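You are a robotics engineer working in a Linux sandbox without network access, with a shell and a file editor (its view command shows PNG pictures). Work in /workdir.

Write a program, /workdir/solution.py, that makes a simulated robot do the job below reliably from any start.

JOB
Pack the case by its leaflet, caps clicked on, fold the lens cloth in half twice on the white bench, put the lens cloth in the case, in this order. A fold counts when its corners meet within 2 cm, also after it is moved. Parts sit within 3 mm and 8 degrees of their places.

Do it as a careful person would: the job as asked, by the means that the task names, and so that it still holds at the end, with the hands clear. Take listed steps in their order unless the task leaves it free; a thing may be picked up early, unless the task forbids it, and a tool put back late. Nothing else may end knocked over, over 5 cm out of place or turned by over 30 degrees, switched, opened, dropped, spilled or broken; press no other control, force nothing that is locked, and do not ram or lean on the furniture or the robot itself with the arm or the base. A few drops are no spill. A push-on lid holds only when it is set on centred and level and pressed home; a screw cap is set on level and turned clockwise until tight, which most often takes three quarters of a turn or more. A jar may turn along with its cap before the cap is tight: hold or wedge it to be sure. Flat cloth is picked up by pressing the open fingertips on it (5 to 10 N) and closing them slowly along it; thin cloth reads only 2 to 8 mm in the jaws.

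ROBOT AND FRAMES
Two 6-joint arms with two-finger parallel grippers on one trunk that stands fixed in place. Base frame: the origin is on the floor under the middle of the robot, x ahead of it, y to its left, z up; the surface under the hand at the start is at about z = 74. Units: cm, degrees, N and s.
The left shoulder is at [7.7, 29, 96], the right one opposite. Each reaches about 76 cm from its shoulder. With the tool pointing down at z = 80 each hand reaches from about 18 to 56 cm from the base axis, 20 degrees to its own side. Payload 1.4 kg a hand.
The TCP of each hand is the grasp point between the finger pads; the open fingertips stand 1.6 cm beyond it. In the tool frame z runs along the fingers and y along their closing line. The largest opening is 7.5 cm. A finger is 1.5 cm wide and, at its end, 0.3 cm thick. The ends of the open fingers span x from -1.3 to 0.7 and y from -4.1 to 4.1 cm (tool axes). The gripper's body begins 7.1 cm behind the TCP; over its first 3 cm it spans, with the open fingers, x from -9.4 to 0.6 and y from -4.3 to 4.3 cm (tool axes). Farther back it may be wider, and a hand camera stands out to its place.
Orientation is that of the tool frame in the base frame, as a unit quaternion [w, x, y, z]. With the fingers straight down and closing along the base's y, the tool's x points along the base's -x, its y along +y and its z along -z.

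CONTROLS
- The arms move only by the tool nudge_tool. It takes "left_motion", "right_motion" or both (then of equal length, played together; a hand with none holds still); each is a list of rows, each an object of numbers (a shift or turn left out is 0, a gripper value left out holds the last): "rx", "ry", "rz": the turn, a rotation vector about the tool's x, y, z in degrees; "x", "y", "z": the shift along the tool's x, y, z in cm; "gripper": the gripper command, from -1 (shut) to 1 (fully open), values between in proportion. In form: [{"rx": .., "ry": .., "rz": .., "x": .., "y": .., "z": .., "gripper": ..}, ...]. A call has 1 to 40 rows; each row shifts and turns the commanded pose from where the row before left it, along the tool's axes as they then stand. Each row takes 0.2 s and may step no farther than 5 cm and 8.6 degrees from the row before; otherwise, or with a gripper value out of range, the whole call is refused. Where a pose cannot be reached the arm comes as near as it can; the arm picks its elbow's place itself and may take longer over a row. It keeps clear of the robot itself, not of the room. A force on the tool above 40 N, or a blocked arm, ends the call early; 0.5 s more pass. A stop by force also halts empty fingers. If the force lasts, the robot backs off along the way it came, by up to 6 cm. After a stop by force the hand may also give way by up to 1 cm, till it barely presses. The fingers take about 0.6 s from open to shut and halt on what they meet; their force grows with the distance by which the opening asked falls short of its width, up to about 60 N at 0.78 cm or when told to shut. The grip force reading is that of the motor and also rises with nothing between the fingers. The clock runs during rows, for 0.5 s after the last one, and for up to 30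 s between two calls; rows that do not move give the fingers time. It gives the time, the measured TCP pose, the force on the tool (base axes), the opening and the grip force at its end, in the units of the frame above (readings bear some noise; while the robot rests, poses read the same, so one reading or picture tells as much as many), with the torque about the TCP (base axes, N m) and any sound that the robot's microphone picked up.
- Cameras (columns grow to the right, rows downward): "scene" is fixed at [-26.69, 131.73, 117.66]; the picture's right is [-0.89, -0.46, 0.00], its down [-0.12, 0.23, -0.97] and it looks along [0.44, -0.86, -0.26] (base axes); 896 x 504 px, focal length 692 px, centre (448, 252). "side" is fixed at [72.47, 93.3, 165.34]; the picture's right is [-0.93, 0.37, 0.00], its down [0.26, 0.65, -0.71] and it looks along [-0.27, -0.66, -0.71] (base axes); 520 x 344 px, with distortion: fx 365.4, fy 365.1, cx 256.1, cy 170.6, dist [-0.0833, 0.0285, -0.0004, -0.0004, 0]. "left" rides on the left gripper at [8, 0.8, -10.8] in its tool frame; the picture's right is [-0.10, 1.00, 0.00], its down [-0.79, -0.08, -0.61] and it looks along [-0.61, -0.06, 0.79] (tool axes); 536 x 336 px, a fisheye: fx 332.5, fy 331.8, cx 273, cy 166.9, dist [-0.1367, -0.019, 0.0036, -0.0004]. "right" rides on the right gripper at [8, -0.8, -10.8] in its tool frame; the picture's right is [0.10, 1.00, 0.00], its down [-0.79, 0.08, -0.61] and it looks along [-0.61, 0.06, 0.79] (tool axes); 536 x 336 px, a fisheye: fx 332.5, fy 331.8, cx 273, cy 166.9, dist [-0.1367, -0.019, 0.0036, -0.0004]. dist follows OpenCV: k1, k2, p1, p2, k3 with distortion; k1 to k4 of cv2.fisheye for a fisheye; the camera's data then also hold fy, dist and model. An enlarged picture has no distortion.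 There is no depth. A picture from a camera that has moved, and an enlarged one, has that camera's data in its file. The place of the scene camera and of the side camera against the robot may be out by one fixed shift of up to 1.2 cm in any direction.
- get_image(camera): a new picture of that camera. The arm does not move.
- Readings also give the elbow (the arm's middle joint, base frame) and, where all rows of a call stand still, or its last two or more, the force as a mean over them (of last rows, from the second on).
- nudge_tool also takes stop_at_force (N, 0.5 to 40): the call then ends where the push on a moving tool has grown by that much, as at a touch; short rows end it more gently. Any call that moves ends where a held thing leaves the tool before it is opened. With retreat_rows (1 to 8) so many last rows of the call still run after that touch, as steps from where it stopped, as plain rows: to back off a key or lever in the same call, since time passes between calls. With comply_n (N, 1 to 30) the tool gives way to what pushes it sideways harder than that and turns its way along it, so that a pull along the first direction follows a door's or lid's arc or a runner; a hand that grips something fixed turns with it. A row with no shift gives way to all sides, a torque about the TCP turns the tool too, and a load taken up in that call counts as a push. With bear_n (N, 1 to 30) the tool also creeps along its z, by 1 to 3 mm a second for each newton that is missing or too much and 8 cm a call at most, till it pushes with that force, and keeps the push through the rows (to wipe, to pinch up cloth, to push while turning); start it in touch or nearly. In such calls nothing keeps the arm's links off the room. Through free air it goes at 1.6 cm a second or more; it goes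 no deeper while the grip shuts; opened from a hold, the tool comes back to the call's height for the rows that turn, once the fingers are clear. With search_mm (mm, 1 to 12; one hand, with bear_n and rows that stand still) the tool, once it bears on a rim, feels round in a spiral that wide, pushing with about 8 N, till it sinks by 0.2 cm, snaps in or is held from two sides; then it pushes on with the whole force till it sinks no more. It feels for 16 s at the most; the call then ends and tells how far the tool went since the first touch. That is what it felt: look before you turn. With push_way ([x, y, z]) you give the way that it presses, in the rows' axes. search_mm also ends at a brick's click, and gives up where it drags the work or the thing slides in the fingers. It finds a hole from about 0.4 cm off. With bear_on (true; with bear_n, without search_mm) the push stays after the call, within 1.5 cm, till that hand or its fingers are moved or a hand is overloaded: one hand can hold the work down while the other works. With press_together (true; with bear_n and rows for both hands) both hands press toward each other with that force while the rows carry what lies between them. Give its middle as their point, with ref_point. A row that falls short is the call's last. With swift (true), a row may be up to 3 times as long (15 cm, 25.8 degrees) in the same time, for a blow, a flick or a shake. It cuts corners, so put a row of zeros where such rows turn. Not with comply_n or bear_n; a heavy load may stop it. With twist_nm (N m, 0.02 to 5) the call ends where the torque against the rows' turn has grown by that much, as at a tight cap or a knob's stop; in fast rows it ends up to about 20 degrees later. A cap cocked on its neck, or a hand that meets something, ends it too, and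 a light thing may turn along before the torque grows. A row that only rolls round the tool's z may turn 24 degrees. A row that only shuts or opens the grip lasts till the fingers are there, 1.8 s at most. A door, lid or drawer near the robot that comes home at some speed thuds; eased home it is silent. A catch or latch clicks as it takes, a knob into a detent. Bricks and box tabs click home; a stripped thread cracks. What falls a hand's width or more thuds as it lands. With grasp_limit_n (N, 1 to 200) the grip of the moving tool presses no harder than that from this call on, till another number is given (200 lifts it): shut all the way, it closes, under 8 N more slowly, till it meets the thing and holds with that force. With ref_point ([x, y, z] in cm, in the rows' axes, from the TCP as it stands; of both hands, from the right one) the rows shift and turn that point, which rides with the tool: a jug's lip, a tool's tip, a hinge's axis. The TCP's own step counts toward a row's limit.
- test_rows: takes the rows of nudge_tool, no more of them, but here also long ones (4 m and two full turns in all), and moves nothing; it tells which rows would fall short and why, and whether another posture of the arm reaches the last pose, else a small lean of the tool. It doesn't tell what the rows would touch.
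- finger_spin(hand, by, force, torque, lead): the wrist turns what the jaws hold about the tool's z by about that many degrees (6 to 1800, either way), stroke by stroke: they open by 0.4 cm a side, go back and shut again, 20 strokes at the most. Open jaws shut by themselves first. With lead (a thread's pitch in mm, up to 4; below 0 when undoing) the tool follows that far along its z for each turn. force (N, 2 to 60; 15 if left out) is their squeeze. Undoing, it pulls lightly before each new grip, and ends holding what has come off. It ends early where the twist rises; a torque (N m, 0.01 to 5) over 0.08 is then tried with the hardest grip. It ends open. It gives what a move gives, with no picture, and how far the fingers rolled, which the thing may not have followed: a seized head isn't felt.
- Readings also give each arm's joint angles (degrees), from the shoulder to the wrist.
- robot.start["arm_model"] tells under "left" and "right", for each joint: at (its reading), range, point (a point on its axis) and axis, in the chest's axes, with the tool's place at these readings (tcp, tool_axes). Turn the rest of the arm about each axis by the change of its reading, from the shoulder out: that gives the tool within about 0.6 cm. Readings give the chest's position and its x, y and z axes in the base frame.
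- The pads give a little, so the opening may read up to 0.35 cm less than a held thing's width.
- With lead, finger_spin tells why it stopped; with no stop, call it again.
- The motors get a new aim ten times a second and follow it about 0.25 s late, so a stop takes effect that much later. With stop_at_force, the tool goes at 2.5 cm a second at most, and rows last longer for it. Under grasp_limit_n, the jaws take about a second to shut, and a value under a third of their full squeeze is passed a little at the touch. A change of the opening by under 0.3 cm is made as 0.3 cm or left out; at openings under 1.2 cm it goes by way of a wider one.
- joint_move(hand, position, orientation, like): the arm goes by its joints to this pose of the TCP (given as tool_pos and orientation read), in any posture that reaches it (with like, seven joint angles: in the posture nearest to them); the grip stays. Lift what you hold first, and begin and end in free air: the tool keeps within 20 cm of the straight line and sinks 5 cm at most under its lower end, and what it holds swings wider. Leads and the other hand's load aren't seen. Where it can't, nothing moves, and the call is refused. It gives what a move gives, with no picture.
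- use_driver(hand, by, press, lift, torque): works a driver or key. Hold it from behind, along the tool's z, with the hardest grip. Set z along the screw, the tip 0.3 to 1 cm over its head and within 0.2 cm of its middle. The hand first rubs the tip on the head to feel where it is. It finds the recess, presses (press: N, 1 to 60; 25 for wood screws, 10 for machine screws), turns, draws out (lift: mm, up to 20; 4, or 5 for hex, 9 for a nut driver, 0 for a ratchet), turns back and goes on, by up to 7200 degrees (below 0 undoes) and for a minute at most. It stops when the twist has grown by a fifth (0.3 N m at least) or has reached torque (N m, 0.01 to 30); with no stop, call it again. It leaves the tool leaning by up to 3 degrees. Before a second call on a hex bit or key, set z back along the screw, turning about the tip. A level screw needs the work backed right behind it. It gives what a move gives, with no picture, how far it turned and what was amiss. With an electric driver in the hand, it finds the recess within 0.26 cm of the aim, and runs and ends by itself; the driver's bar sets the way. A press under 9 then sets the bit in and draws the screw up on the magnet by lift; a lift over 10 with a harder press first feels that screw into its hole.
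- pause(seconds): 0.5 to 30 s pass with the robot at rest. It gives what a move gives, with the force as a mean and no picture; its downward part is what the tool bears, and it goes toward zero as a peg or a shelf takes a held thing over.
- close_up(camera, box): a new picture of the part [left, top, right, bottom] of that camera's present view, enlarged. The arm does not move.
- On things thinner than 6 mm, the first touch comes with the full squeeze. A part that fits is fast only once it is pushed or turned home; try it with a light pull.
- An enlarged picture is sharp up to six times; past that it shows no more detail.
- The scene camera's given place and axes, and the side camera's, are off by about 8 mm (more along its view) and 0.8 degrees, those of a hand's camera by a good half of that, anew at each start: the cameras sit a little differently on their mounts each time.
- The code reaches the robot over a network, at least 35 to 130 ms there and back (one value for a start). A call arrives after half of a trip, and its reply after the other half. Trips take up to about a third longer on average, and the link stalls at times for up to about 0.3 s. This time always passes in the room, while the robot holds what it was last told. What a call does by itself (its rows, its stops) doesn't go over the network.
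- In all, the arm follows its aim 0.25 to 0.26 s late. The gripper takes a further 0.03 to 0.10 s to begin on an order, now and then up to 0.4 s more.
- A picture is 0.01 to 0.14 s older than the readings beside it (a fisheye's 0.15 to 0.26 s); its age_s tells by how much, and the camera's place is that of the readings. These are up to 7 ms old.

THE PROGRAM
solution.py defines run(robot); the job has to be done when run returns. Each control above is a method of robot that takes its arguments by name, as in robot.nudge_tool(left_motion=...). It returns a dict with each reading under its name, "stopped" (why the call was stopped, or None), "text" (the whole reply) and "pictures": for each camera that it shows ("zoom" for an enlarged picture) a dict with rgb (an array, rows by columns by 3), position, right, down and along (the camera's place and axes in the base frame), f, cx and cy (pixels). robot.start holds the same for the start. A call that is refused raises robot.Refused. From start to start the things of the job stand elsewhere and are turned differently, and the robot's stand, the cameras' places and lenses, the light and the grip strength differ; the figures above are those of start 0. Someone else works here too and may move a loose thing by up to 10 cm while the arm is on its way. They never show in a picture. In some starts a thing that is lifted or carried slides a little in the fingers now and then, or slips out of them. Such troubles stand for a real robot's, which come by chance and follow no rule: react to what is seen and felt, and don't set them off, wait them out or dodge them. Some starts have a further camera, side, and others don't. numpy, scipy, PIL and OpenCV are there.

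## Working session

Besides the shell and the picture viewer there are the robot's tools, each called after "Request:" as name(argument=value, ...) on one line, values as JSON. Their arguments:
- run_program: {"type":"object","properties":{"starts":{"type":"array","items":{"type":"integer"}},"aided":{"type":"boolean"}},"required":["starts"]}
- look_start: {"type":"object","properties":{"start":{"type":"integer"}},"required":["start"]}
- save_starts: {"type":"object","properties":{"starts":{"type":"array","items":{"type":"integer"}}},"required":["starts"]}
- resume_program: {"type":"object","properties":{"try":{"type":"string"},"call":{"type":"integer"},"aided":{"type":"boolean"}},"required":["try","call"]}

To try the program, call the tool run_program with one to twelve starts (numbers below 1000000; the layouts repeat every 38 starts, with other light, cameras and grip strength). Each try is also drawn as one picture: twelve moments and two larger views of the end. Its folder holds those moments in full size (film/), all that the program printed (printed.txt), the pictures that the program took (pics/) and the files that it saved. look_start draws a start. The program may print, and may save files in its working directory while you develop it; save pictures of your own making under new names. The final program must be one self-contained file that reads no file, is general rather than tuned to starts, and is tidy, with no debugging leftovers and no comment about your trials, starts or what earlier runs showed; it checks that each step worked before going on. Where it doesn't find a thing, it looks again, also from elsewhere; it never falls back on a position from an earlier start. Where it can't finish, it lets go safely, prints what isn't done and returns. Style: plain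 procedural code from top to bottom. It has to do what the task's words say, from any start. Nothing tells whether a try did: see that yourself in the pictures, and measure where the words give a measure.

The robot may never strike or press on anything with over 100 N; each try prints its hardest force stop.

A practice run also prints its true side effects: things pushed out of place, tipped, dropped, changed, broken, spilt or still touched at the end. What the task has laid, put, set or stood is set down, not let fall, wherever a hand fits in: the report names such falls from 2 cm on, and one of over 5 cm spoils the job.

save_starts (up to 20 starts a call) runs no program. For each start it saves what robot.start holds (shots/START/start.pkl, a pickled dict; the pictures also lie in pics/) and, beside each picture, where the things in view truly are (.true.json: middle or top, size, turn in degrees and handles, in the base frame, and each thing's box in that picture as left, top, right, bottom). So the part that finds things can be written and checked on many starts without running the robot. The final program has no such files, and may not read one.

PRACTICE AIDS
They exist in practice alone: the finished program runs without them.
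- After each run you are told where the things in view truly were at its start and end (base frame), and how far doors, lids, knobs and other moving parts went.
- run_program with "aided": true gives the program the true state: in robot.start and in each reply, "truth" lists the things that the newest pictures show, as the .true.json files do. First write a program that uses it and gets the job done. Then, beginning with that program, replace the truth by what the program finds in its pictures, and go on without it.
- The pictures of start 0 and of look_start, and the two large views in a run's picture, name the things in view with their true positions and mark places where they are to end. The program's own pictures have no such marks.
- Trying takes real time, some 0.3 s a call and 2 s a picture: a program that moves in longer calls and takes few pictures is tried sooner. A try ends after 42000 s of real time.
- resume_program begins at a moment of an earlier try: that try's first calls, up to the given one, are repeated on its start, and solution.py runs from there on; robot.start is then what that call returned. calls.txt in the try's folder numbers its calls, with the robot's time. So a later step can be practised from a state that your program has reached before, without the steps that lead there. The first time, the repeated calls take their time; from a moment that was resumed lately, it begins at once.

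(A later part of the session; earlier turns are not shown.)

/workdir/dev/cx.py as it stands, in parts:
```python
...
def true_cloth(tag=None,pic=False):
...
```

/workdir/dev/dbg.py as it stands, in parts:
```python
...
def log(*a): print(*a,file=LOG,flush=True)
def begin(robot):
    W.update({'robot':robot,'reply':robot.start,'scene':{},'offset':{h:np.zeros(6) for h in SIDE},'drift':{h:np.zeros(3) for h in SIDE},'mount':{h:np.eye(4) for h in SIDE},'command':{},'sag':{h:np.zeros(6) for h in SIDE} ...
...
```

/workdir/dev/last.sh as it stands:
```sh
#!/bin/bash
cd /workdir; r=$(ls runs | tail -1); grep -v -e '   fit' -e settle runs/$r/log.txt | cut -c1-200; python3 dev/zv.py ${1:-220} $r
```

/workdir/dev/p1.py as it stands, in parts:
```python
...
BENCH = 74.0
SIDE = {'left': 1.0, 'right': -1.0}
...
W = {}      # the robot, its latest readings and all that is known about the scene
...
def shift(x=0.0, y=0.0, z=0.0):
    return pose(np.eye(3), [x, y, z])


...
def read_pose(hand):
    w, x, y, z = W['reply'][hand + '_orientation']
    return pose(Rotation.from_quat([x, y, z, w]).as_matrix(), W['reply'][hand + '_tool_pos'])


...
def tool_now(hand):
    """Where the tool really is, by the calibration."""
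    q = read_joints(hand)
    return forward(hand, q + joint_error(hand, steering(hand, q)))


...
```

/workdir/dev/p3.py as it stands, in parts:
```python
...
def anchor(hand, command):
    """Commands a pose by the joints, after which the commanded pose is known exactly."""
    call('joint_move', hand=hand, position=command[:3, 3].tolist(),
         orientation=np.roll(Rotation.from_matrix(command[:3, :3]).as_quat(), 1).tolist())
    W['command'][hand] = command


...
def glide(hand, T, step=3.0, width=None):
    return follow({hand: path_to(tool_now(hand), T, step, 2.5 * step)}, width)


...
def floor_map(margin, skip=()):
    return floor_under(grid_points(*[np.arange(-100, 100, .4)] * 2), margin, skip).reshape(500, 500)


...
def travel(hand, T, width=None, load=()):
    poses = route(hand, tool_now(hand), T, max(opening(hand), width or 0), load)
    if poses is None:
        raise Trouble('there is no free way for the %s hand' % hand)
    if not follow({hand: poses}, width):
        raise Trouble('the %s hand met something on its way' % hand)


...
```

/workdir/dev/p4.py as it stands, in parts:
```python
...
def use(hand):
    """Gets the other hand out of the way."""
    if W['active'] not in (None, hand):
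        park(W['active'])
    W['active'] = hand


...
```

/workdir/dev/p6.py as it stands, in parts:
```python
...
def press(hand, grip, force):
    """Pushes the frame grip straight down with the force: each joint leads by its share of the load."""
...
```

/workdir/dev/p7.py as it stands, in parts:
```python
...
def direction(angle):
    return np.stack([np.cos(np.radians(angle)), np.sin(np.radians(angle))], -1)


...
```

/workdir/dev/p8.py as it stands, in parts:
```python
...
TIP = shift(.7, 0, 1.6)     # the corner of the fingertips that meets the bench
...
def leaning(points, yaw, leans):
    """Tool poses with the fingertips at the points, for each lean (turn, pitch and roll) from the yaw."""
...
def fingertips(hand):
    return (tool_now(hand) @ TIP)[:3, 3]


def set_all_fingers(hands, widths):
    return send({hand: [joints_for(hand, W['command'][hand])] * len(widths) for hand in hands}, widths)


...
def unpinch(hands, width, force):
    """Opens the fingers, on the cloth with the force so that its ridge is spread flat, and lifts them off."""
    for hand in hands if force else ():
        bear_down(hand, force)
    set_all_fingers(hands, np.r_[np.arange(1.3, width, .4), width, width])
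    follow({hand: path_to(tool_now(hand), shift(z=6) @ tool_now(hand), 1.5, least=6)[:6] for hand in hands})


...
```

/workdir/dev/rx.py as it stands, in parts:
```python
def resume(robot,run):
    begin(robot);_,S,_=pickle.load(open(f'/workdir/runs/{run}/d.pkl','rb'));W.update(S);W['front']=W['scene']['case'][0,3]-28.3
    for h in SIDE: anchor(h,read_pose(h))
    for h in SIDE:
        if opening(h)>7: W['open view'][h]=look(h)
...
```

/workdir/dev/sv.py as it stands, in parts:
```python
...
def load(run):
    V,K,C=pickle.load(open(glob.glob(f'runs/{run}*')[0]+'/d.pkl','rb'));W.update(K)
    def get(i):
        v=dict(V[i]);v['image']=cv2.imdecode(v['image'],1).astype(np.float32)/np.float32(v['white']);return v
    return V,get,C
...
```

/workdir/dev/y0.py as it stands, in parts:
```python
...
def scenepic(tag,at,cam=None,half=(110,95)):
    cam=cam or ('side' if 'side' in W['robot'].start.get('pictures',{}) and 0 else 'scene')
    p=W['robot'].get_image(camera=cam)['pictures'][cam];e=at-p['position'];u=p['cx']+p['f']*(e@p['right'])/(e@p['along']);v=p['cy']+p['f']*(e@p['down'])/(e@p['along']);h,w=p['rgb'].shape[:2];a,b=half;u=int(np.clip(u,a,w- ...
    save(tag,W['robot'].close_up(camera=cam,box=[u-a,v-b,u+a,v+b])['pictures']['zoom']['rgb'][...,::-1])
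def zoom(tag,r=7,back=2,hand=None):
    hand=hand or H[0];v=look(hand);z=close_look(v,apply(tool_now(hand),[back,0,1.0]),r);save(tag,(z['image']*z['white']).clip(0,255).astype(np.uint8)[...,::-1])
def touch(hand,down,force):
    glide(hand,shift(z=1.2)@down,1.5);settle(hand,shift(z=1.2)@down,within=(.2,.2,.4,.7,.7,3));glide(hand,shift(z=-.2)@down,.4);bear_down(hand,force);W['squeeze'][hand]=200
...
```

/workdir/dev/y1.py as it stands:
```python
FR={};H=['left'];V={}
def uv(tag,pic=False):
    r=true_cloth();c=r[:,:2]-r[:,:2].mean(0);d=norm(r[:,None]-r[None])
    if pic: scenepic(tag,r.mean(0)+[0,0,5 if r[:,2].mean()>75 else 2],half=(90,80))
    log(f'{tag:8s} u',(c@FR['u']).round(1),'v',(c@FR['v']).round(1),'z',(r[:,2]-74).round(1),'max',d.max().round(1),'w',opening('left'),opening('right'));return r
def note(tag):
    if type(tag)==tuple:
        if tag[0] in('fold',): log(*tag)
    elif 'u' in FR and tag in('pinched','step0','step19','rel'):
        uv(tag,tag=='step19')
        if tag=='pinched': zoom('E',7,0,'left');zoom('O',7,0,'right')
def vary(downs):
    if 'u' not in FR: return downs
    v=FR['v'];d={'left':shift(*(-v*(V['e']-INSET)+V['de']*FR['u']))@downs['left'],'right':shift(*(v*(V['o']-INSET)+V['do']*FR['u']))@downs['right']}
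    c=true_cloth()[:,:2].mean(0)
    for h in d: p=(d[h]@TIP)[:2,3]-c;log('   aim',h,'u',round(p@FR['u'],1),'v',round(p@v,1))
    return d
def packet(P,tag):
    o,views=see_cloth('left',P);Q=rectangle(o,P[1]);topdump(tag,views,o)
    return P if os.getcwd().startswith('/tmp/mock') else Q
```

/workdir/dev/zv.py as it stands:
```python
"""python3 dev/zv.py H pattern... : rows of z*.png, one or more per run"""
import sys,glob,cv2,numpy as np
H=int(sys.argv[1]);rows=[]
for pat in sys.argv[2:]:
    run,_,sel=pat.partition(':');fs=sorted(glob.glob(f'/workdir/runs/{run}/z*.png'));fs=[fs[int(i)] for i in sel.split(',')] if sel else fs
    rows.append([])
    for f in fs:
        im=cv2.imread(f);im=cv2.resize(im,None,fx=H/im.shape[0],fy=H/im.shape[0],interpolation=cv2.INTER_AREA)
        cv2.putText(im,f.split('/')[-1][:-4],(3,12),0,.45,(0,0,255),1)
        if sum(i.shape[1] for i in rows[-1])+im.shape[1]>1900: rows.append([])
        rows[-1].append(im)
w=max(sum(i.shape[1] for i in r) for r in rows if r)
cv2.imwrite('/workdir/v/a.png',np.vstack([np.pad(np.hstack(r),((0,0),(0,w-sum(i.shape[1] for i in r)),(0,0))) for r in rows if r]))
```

View /workdir/v/a.png

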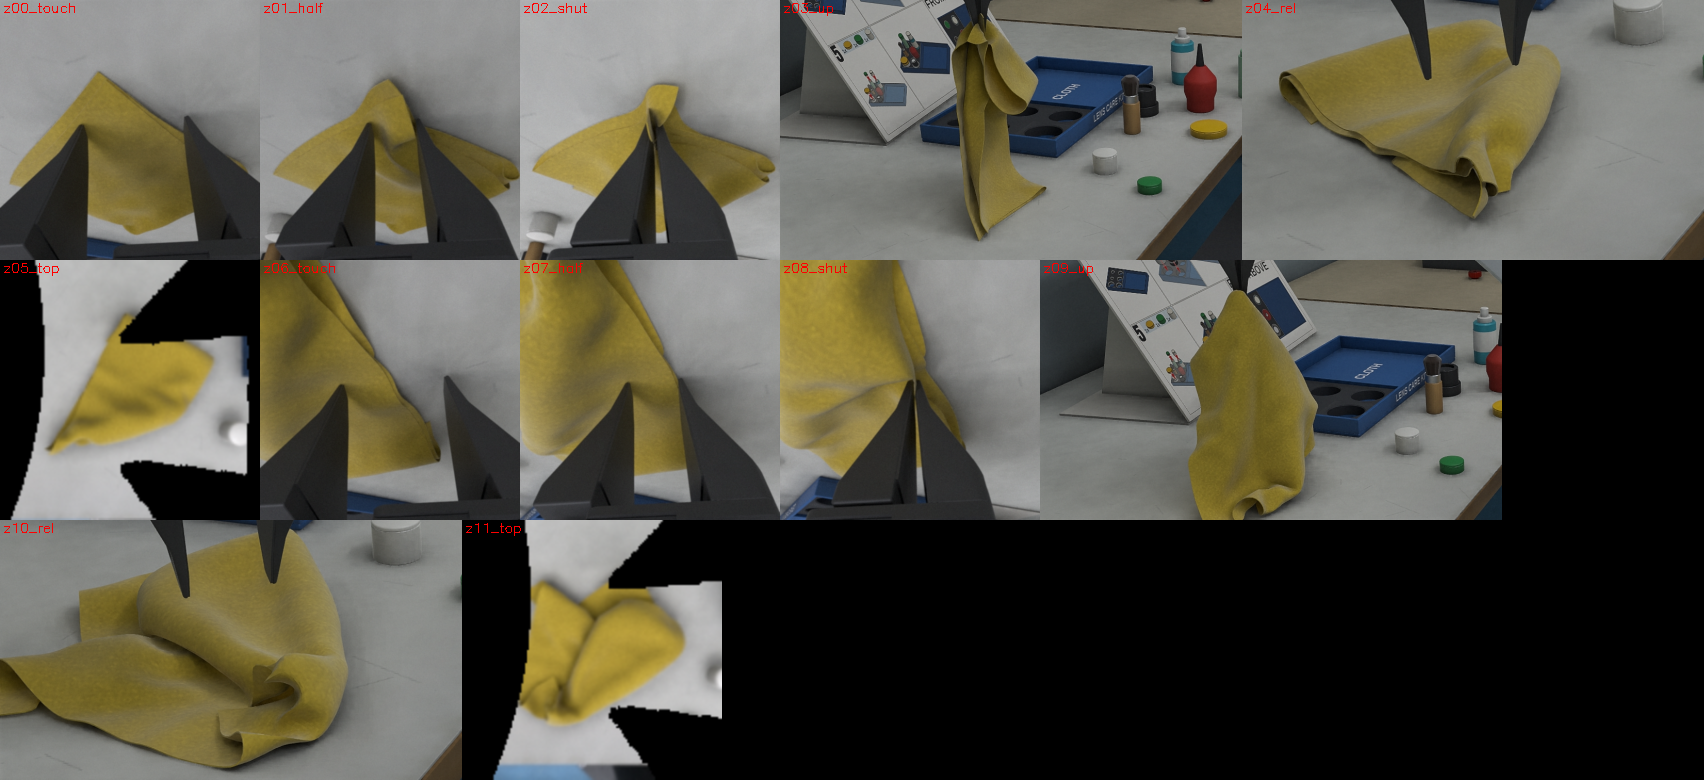

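```bash
cd /workdir/dev; cat > x20.py <<'EOF'
def run(robot):
    resume(robot,'037_start23');h='left';H[0]=h;W['floor']=floor_map(1.5);W['active']='left';use(h)
    try:
        yaw=-46;u=direction(yaw);FR.update(u=u,v=direction(yaw+90));r=uv('packet');O=np.array([52.2,11.4])
        for k,(inset,width,force,pitch) in enumerate(((2.5,6,5,20),)):
            place=O-inset*u
            down=leaning(np.r_[place,BENCH],yaw,(0,pitch,0))[0]
            travel(h,shift(z=7)@down,width)
            touch(h,down,force);zoom('touch',6,0,h)
            set_all_fingers([h],np.arange(width,2.5,-.35));zoom('half',6,0,h)
            set_all_fingers([h],np.r_[np.arange(2.3,1.2,-.35),0,0]);press(h,TIP,0);uv('shut');zoom('shut',6,0,h);log('call',len(CALLS))
            glide(h,shift(z=3)@tool_now(h),1);uv('low');scenepic('low',np.array([46,19,76.]),half=(60,40))
            p=place.copy()
            for y in np.r_[np.full(3,yaw),np.arange(yaw,90,7.5),np.full(12,90)]:
                p=p+direction(y)*1.0;glide(h,leaning(np.r_[p,BENCH+3],min(y,70),(0,25,0))[0],1.2)
                if y in(-16,14,44,74): FR.update(u=direction(y),v=direction(y+90));uv('drag%d'%y)
            FR.update(u=direction(90),v=direction(180));uv('dragged');scenepic('low',fingertips(h)+[0,-8,0],half=(70,50))
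            glide(h,shift(y=2,z=-2.3)@tool_now(h),1);unpinch([h],4,0);uv('rel');true_cloth('rel');scenepic('rel',fingertips(h)+[0,-8,-5],half=(70,50));packet((p+[0,-6],45,14,14),'top')
    except Exception: log(traceback.format_exc());print('FAILED',traceback.format_exc()[-100:])
EOF
./mk.sh p1.py p2.py p3.py p4.py p5.py p6.py p7.py p8.py dbg.py cx.py rx.py y0.py y1.py x20.py
```

```text
(no output)
```

Request:
resume_program(try="038_start23", call=123, aided=true)

```text
start 23: the program ran to its end; ended at 363 s after 79 calls; force stops 0; side effects: none; picture: runs/042_start23/film.png
truly, at the start (base frame, cm): polish tin middle [35.1, -39.2, 75.6], turned 99.0 degrees; eye loupe middle [44.4, -17.0, 75.8], turned 0.0 degrees; lens brush middle [43.0, -9.6, 77.8], turned -24.0 degrees; dust blower middle [37.4, -20.7, 78.6], turned -95.0 degrees; swab tube middle [32.8, -27.6, 77.5], turned -59.0 degrees; lens cleaner middle [43.8, -31.3, 78.1], turned 73.0 degrees; cleaner cap middle [41.1, 3.3, 75.3], turned -56.0 degrees; swab cap middle [33.9, 7.1, 74.7], turned -25.0 degrees; polish cap middle [33.4, -12.1, 74.6], turned 20.0 degrees; lens cloth middle [51.1, 27.5, 74.0], its own corners [[40.8, 45.5, 74.1], [33.4, 18.4, 74.1], [60.6, 10.4, 74.1], [68.1, 37.5, 74.1]], 100% lying open; white bench top [64.0, 3.5, 74.0], turned -90.0 degrees; case top [58.0, -20.9, 74.5], turned -90.0 degrees; blue case middle [58.0, -14.5, 75.2], turned -90.0 degrees
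truly, at the end (base frame, cm): polish tin middle [35.1, -39.2, 75.6], turned 99.0 degrees; eye loupe middle [44.4, -17.0, 75.8], turned 0.0 degrees; lens brush middle [43.0, -9.6, 77.8], turned -24.0 degrees; dust blower middle [37.4, -20.7, 78.6], turned -95.0 degrees; swab tube middle [32.8, -27.6, 77.5], turned -59.0 degrees; lens cleaner middle [43.8, -31.3, 78.1], turned 73.0 degrees; cleaner cap middle [41.1, 3.3, 75.3], turned -56.0 degrees; swab cap middle [33.9, 7.1, 74.7], turned -25.0 degrees; polish cap middle [33.4, -12.1, 74.6], turned 20.0 degrees; lens cloth middle [57.3, 24.1, 74.6], its own corners [[53.6, 15.7, 74.1], [55.8, 14.4, 74.2], [55.7, 13.8, 74.1], [54.5, 16.4, 74.2]], 27% lying open; white bench top [64.0, 3.5, 74.0], turned -90.0 degrees; case top [58.0, -20.9, 74.5], turned -90.0 degrees; blue case middle [58.0, -14.5, 75.2], turned -90.0 degrees
```

```bash
cd /workdir; dev/last.sh 220
```

```text
packet   u [ 0.4 -0.5 -1.   1. ] v [ 0.5 -0.3 -0.7  0.5] z [0.1 0.3 0.1 0.1] max 2.3 w 7.5 3.57
   ! 10 stopped in row 10 (left hand): the held thing left the tool; the commanded pose is now the measured one stopped in row 10 (left hand): the held thing left the tool; the commanded pose is now t
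shut     u [ 0.4 -0.5 -1.   1.1] v [ 0.7 -0.5 -0.8  0.6] z [0.1 0.2 0.1 0.1] max 2.5 w 0.32 3.57
call 17
low      u [ 0.3 -0.3 -1.   1. ] v [ 0.7 -0.6 -0.8  0.6] z [0.1 0.2 0.1 0.1] max 2.5 w 0.32 3.57
drag-16  u [ 0.4 -0.3 -1.2  1. ] v [ 0.7 -0.6 -0.6  0.5] z [0.1 0.2 0.1 0.1] max 2.4 w 0.32 3.57
drag14   u [ 0.9 -0.8 -1.3  1.3] v [ 0.4 -0.3 -0.2  0.1] z [0.1 0.2 0.1 0.1] max 2.7 w 0.32 3.57
drag44   u [ 0.9 -0.9 -1.4  1.4] v [ 0.7 -0.5 -0.4  0.2] z [0.1 0.2 0.1 0.1] max 2.8 w 0.32 3.57
drag74   u [ 0.8 -0.8 -1.3  1.4] v [ 1.1 -0.8 -0.6  0.3] z [0.1 0.2 0.1 0.1] max 2.8 w 0.32 3.57
dragged  u [ 0.6 -0.6 -1.3  1.4] v [ 1.4 -0.9 -0.8  0.4] z [0.1 0.2 0.1 0.2] max 3.0 w 0.32 3.57
rel      u [ 0.6 -0.7 -1.3  1.3] v [ 1.3 -0.9 -0.8  0.4] z [0.1 0.2 0.1 0.2] max 2.9 w 4.03 3.57
rel [[53.6, 15.7, 74.1], [55.8, 14.4, 74.2], [55.7, 13.8, 74.1], [54.5, 16.4, 74.2]] open 0.27 top 77.0 gaps [1.1 2.6 0.6 2.9]
top rect [57.23 23.3 ] [116.57  14.59  14.03] 4
```

View /workdir/v/a.png

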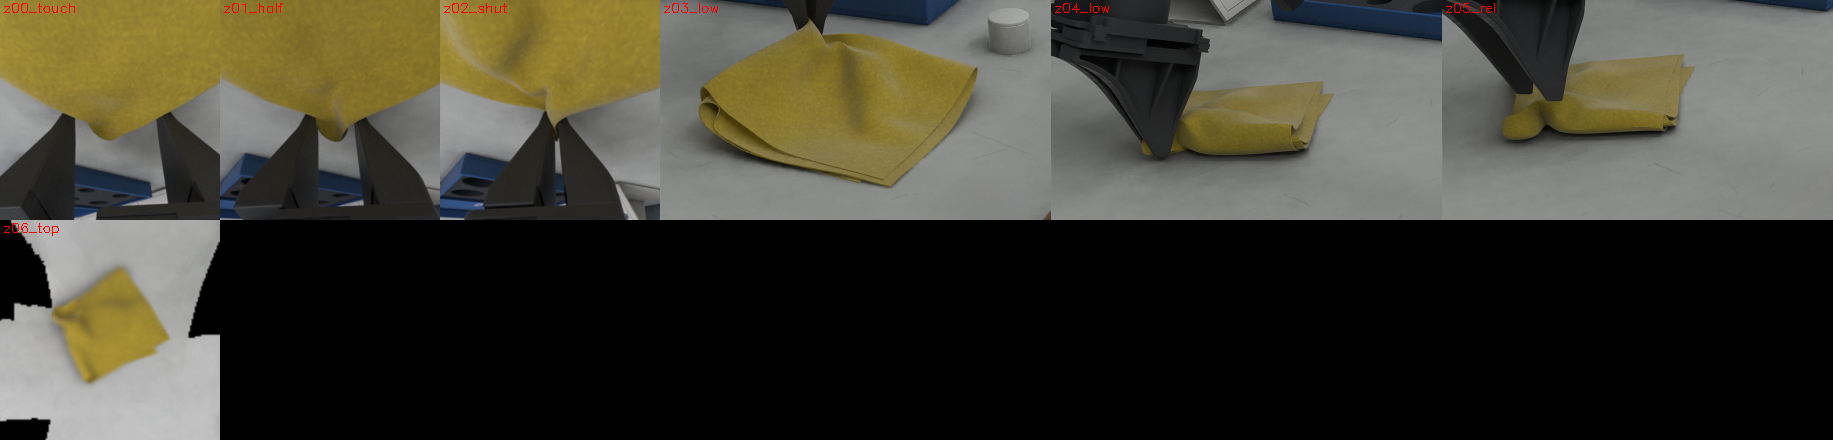

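```bash
cd /workdir/dev; tail -22 ../runs/042_start23/calls.txt | head -0; grep -n "" ../runs/042_start23/calls.txt | sed -n 128,146p | cut -c1-100; cat > x21.py <<'EOF'
def run(robot):
    begin(robot);_,S,_=pickle.load(open(f'/workdir/runs/037_start23/d.pkl','rb'));W.update(S)
    for h in SIDE: anchor(h,read_pose(h))
    h='left';H[0]=h;W['floor']=floor_map(1.5);W['active']='left'
    try:
        yaw=-46;u=direction(yaw);FR.update(u=u,v=direction(yaw+90));r=uv('packet');p=fingertips(h)[:2]
        for k in range(2):
            for d,z in ((0,3),(3,8),(7,14),(10,19.5)): glide(h,leaning(np.r_[p-d*u,BENCH+z],yaw,(0,20,0))[0],1.2)
            uv('up');scenepic('up',fingertips(h)-[0,0,9],half=(90,80))
            for d,z in ((17,19.5),(15,16),(11,11),(5,5.5),(0,1)): glide(h,leaning(np.r_[p-d*u,BENCH+z],yaw,(0,20,0))[0],1.2)
            uv('laid');scenepic('rel',np.array([45,19,75.]),half=(60,40))
        unpinch([h],4,0);uv('rel');true_cloth('rel');scenepic('rel',np.array([45,19,75.]),half=(60,40));packet((np.array([45,19.]),90,14,14),'top')
    except Exception: log(traceback.format_exc());print('FAILED',traceback.format_exc()[-100:])
EOF
./mk.sh p1.py p2.py p3.py p4.py p5.py p6.py p7.py p8.py dbg.py cx.py rx.py y0.py y1.py x21.py
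```

```text
128:128 255.6 s nudge_tool
129:129 257.0 s nudge_tool
130:130 258.6 s nudge_tool
131:131 260.1 s nudge_tool
132:132 260.2 s get_image
133:133 260.3 s close_up
134:134 263.4 s nudge_tool
135:135 264.2 s joint_move
136:136 264.4 s get_image
137:137 264.5 s close_up
138:138 276.6 s nudge_tool
139:139 278.0 s nudge_tool
140:140 278.1 s get_image
141:141 278.2 s get_image
142:142 278.3 s close_up
143:143 279.8 s nudge_tool
144:144 279.9 s get_image
145:145 280.1 s get_image
146:146 280.2 s close_up
```

Request:
resume_program(try="042_start23", call=140, aided=true)

```text
start 23: the program ran to its end; ended at 318 s after 39 calls; force stops 0; side effects: none; picture: runs/043_start23/film.png
truly, at the start (base frame, cm): polish tin middle [35.1, -39.2, 75.6], turned 99.0 degrees; eye loupe middle [44.4, -17.0, 75.8], turned 0.0 degrees; lens brush middle [43.0, -9.6, 77.8], turned -24.0 degrees; dust blower middle [37.4, -20.7, 78.6], turned -95.0 degrees; swab tube middle [32.8, -27.6, 77.5], turned -59.0 degrees; lens cleaner middle [43.8, -31.3, 78.1], turned 73.0 degrees; cleaner cap middle [41.1, 3.3, 75.3], turned -56.0 degrees; swab cap middle [33.9, 7.1, 74.7], turned -25.0 degrees; polish cap middle [33.4, -12.1, 74.6], turned 20.0 degrees; lens cloth middle [51.1, 27.5, 74.0], its own corners [[40.8, 45.5, 74.1], [33.4, 18.4, 74.1], [60.6, 10.4, 74.1], [68.1, 37.5, 74.1]], 100% lying open; white bench top [64.0, 3.5, 74.0], turned -90.0 degrees; case top [58.0, -20.9, 74.5], turned -90.0 degrees; blue case middle [58.0, -14.5, 75.2], turned -90.0 degrees
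truly, at the end (base frame, cm): polish tin middle [35.1, -39.2, 75.6], turned 99.0 degrees; eye loupe middle [44.4, -17.0, 75.8], turned 0.0 degrees; lens brush middle [43.0, -9.6, 77.8], turned -24.0 degrees; dust blower middle [37.4, -20.7, 78.6], turned -95.0 degrees; swab tube middle [32.8, -27.6, 77.5], turned -59.0 degrees; lens cleaner middle [43.8, -31.3, 78.1], turned 73.0 degrees; cleaner cap middle [41.1, 3.3, 75.3], turned -56.0 degrees; swab cap middle [33.9, 7.1, 74.7], turned -25.0 degrees; polish cap middle [33.4, -12.1, 74.6], turned 20.0 degrees; lens cloth middle [46.3, 18.3, 75.1], its own corners [[42.0, 26.9, 74.1], [36.9, 21.1, 74.3], [37.0, 22.2, 74.2], [39.9, 23.1, 74.1]], 23% lying open; white bench top [64.0, 3.5, 74.0], turned -90.0 degrees; case top [58.0, -20.9, 74.5], turned -90.0 degrees; blue case middle [58.0, -14.5, 75.2], turned -90.0 degrees; leaflet middle [82.9, -15.8, 87.3], turned -84.0 degrees
FAILED  879, in best_view
    view = W['open view'][hand]
           ~~~~~~~~~~~~~~^^^^^^
KeyError: 'left'
```

```bash
cd /workdir; dev/last.sh 220
```

```text
packet   u [ 0.4 -0.5 -1.   1.1] v [ 0.7 -0.5 -0.8  0.6] z [0.1 0.2 0.1 0.1] max 2.5 w 0.32 3.57
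up       u [ 0.9 -0.5 -0.3 -0.1] v [ 2.8 -2.2 -1.1  0.5] z [6.  7.3 5.7 7.4] max 5.4 w 0.32 3.57
laid     u [-0.1 -0.3 -0.5  0.9] v [ 4.4 -2.4 -2.2  0.2] z [0.1 0.1 0.1 0.1] max 6.8 w 0.32 3.57
up       u [ 2.8 -0.7 -1.7 -0.3] v [ 3.3 -2.6 -1.8  1.1] z [6.2 8.  7.1 8.2] max 7.1 w 0.32 3.57
laid     u [-0.5  0.3 -0.5  0.7] v [ 4.8 -3.1 -2.2  0.5] z [0.1 0.2 0.2 0.1] max 7.9 w 0.32 3.57
rel      u [-0.5  0.2 -0.5  0.8] v [ 4.7 -3.  -2.2  0.5] z [0.1 0.3 0.2 0.1] max 7.7 w 4.01 3.57
rel [[42.0, 26.9, 74.1], [36.9, 21.1, 74.3], [37.0, 22.2, 74.2], [39.9, 23.1, 74.1]] open 0.23 top 78.2 gaps [4.3 7.7 1.1 3. ]
Traceback (most recent call last):
  File "solution.py", line 1731, in run
    unpinch([h],4,0);uv('rel');true_cloth('rel');scenepic('rel',np.array([45,19,75.]),half=(60,40));packet((np.array([45,19.]),90,14,14),'top')
                                                                                                    ~~~~~~^^^^^^^^^^^^^^^^^^^^^^^^^^^^^^^^^^^^^
  File "solution.py", line 1718, in packet
    o,views=see_cloth('left',P);Q=rectangle(o,P[1]);topdump(tag,views,o)
            ~~~~~~~~~^^^^^^^^^^
  File "solution.py", line 1278, in see_cloth
    _, T, worth = best_view([hand], targets, need)
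                  ~~~~~~~~~^^^^^^^^^^^^^^^^^^^^^^^
  File "solution.py", line 879, in best_view
    view = W['open view'][hand]
           ~~~~~~~~~~~~~~^^^^^^
KeyError: 'left'
```

View /workdir/v/a.png

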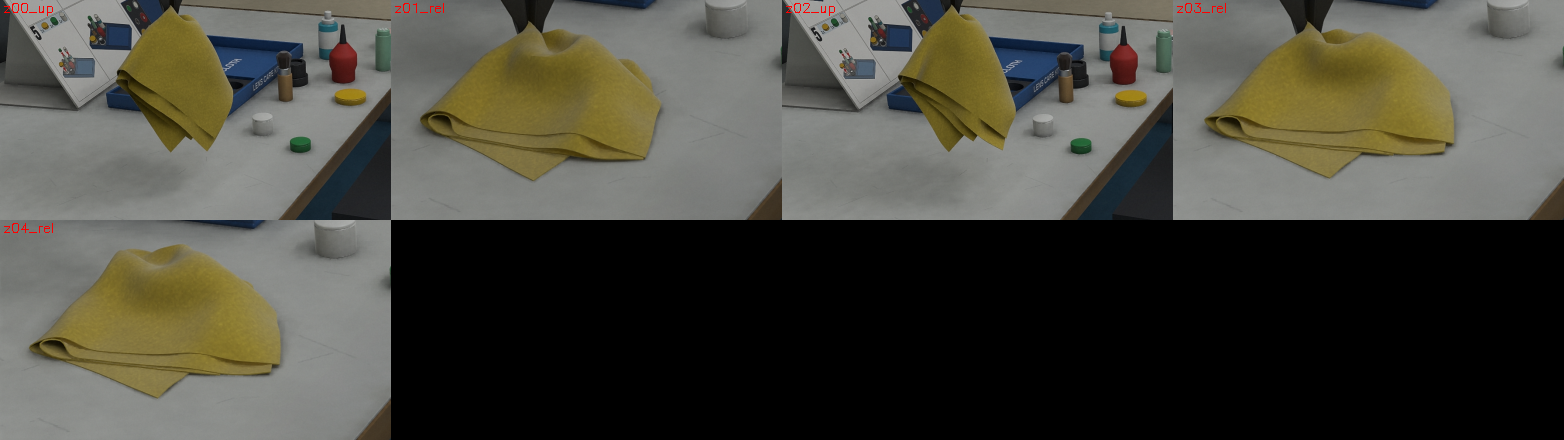

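```bash
cd /workdir/dev; cat t50.py; cat ed.py; cat mock.py | head -70; python3 - <<'EOF'
import re,ast
import numpy as np
# heading of the packet vs. hand path in run 042 -> pivot length
L=[9,10,11,12,13]
yaw=-46
for l in L:
    th=np.radians(-48)
    for y in np.r_[np.full(3,yaw),np.arange(yaw,90,7.5),np.full(14,90)]:
        th+=np.sin(np.radians(y)-th)/l
    print(l,np.degrees(th))
EOF
```

```text
import sys,os;os.chdir('/workdir');sys.path.insert(0,'dev')
from lay import truth
exec(''.join(open(f'dev/p{i}.py').read() for i in range(1,9)))
np.set_printoptions(precision=1,suppress=True,linewidth=200)
NOTES=[]
def note(t): NOTES.append(t)
def setup(lay):
    T=truth(lay);c=T['blue case']['centre']
    W.update(offset={h:np.zeros(6) for h in SIDE},drift={h:np.zeros(3) for h in SIDE},scene={'case':pose(rot([0,0,0]),[c[0],c[1],74])},front=c[0]-28.3)
    for n in ORDER: W['scene'][n]=goal_of(n)
    W['floor']=floor_map(1.5);C=np.array(T['lens cloth']['corners'])[:,:2]
    m,l,w,L=rectangle(C);return c,(m,l,w+.5,L+.5)
if __name__=='__main__':
  for lay in range(38):
    c,P=setup(lay);middle,line,width,length=P
    now,options=reach_cost(middle,line,width)[0],[]
    for goal_line in range(70,111,10):
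        middles=free_places(goal_line,width-1,length-1,1.5);cost=reach_cost(middles,goal_line,width)+norm(middles-middle)/40+abs(goal_line-line)/100
        options+=[(k,k,m,goal_line) for k,m in zip(cost,middles)]
    k,m,gl=cheapest(options,'x');out=[]
    for side in (1,-1):
        try: r=plan_strip(P,side)
        except Trouble: r=None
        out.append((round(NOTES[-1][1],1),r))
    print(lay,c[:2],middle,round(line),'now',round(now,1),'best',round(k,1),m,gl,'strip',*out)
import sys
class F:
    def __init__(s,p): s.p='/workdir/dev/'+p;s.t=open(s.p).read()
    def rep(s,a,b):
        assert s.t.count(a)==1,(s.t.count(a),a)
        s.t=s.t.replace(a,b);open(s.p,'w').write(s.t)
    def fn(s,name,new):
        a=s.t.index('def %s('%name);b=s.t.find('\n\n\n',a);b=len(s.t) if b<0 else b
        s.t=s.t[:a]+new.strip('\n')+(s.t[b:] or '\n');open(s.p,'w').write(s.t)
    def add(s,new): s.t=s.t.rstrip('\n')+'\n\n\n'+new.strip('\n')+'\n\n\n';open(s.p,'w').write(s.t)
"""kinematic stand-in for the robot, to catch crashes offline: python3 mock.py layout [file]"""
import sys,os,pickle,time,numpy as np,cv2
os.chdir('/workdir');sys.path.insert(0,'dev')
from lay import truth
M={};exec(open('dev/p1.py').read()+open('dev/p2.py').read(),M);globals().update({k:v for k,v in M.items() if k[0]!='_'})
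NAMES={'polish tin':'tin','eye loupe':'loupe','lens brush':'brush','dust blower':'blower','swab tube':'swab tube','lens cleaner':'cleaner','cleaner cap':'cleaner cap','swab cap':'swab cap','polish cap':'tin cap','blue case':'case'}
class Robot:
    class Refused(Exception): pass
    def __init__(s,lay):
        s.T=truth(lay);s.scene={NAMES[n]:shift(t['centre'][0],t['centre'][1],74) for n,t in s.T.items() if n in NAMES}
        s.cmd={h:tool([30.6,12.9*SIDE[h],95.9]) for h in SIDE};s.q={h:joints_for(h,s.cmd[h]) for h in SIDE};s.w={h:7.5 for h in SIDE};s.t=0;s.held={};s.n=0
        s.start=s.reply();s.start['truth']=list(s.T.values())
    def reply(s,text=''):
        r={'stopped':None,'text':text,'time_s':s.t}
        for h in SIDE:
            T=forward(h,s.q[h]);r.update({h+'_tool_pos':T[:3,3],h+'_orientation':np.roll(Rotation.from_matrix(T[:3,:3]).as_quat(),1),h+'_width':s.w[h],h+'_joint angles':np.insert(s.q[h],2,0),h+'_wrist_force':np.zeros(3),h+'_gripper_force':0,h+'_moment':np.zeros(3)})
        return r
    def floor(s,n,P):
        c=apply(inv(s.scene['case']),P[:3,3])
        if n+' cap' not in SHAPE and n not in POCKET:
            b={'tin cap':'tin','swab cap':'swab tube','cleaner cap':'cleaner'}[n]
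            if norm(s.scene[b][:2,3]-P[:2,3])<1: return s.scene[b][2,3]+{'tin':2.4,'swab tube':5.9,'cleaner':6.0}[b]
        if (abs(c[:2])<CASE_HALF).all(): return 74+(CASE_FLOOR if n in POCKET and norm(c[:2]-POCKET[n][:2])<.3 else FOAM_TOP)
        return 74
    def step(s,h,g=None):
        q=joints_for(h,s.cmd[h])
        if not np.isfinite(q).all(): print('MOCK unreachable',h,s.cmd[h][:3,3]);return
        d=np.array([.15,.9,.3,.45,.45,.4]);q=q-[0,-.15,0,0,0,0];s.q[h]=np.clip(np.clip(s.q[h],q-d,q+d),*LIMITS.T);T=forward(h,s.q[h])
        if h in s.held:
            n,G=s.held[h];P=T@G;f=s.floor(n,P)
            if P[2,3]<f:
                T=shift(0,0,f-P[2,3])@T;s.q[h]=joints_for(h,T)
            s.scene[n]=T@G
        z=apply(T,[.7,0,1.6])[2]
        if z<74.1: T=shift(0,0,74.1-z)@T;s.q[h]=joints_for(h,T)
        if g is not None:
            w=(g+1)*3.75;s.w[h]=max(w,.2*(z<74.5))
            for n in SHAPE:
                p=apply(inv(s.scene[n]),apply(T,[0,0,.8]));R=SHAPE[n][:,1].max()
                if norm(p[:2])<1.2 and -.3<p[2]<SHAPE[n][:,0].max()+.3 and (h not in s.held or s.held[h][0]==n):
                    if w<2*R:
                        s.w[h]=2*R-.1
                        if h not in s.held: G=inv(T)@s.scene[n];G[1,3]=0;s.held[h]=(n,G)
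                    elif h in s.held: del s.held[h];P=s.scene[n];s.scene[n]=shift(P[0,3],P[1,3],s.floor(n,P))
    def nudge_tool(s,left_motion=None,right_motion=None,**k):
        s.n+=1
        for h,rows in (('left',left_motion),('right',right_motion)):
            assert rows is None or 0<len(rows)<=40
            for r in rows or []:
                v=np.array([r.get(a,0) for a in ('x','y','z','rx','ry','rz')]);assert norm(v[:3])<=5 and norm(v[3:])<=8.6,v
                s.cmd[h]=s.cmd[h]@twist(v);s.step(h,r.get('gripper'));s.t+=.2
        s.t+=.6;return s.reply('heard: snap' if any('cap' in n and s.scene[n][2,3]<s.floor(n,s.scene[n])+.02 and s.scene[n][2,3]>76 for n,_ in s.held.values()) else '')
    def pause(s,seconds): s.t+=seconds;return s.reply()
    def joint_move(s,hand,position,orientation):
        s.cmd[hand]=pose(Rotation.from_quat(np.roll(orientation,-1)).as_matrix(),position);s.step(hand);s.t+=1;return s.reply()
    def cam(s,h):
        z=unit(np.array([-.61,-.06*SIDE[h],.79]));x=unit(np.cross([-.79,-.08*SIDE[h],-.61],z));T=forward(h,s.q[h])
        return {'tool':T,'camera':T@pose(np.array([x,np.cross(z,x),z]).T,[8,.8*SIDE[h],-10.8]),'opening':s.w[h],'f':np.array([332.5,332.5]),'centre':np.array([273,167.]),'dist':np.array([-.1367,-.019,.0036,-.0004]),'image':np.zeros((336,536,3))}
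    def draw(s,v):
        v['hulls']=[ConvexHull([[x,k*(v['opening']/2+y),z] for z,xs,ys in ((1.55,(.65,-.8),(0,.3)),(-7.1,(.7,-9.4),(0,2.2))) for x in xs for y in ys]).equations for k in (1,-1)]
        h,w=v['image'].shape[:2];U=np.mgrid[:h,:w][::-1].reshape(2,-1).T.astype(float);i,c=expect(v,U,s.scene)
        d=rays(v,U);o=v['camera'][:3,3];P=o+d*((74-o[2])/d[:,2:]);C=np.array(s.T['lens cloth']['corners'])[:,:2]
        ins=np.array([np.cross(C[j]-C[j-1],P[:,:2]-C[j-1]) for j in range(4)]);c[(i==-1)&((ins>0).all(0)|(ins<0).all(0))]=COLOUR['cloth']
        c[(i==-1)&(P[:,0]<s.scene['case'][0,3]-31)]=(.3,.6,.8);c[i==-2]=.22
        T=v['camera'];p={'rgb':cv2.GaussianBlur((c.reshape(h,w,3)*170+np.random.randn(h,w,3)*3).clip(0,255),(0,0),.7).astype(np.uint8),'position':T[:3,3],'right':T[:3,0],'down':T[:3,1],'along':T[:3,2],'f':v['f'][0],'cx':v['centre'][0],'cy':v['centre'][1]}
        if v['dist'] is not None: p.update(model='fisheye',dist=v['dist'],fy=v['f'][1])
        return p
    def get_image(s,camera): return {'pictures':{camera:s.draw(s.cam(camera))} if camera in SIDE else {camera:s.draw(s.cam('left'))},'truth':[s.T['lens cloth']]}
    def close_up(s,camera,box):
        if camera not in SIDE: return {'pictures':{'zoom':s.draw(s.cam('left'))}}
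9 76.76691936764347
10 72.51957697388974
11 68.03167800504987
12 63.42342878336504
13 58.793265221454696
```

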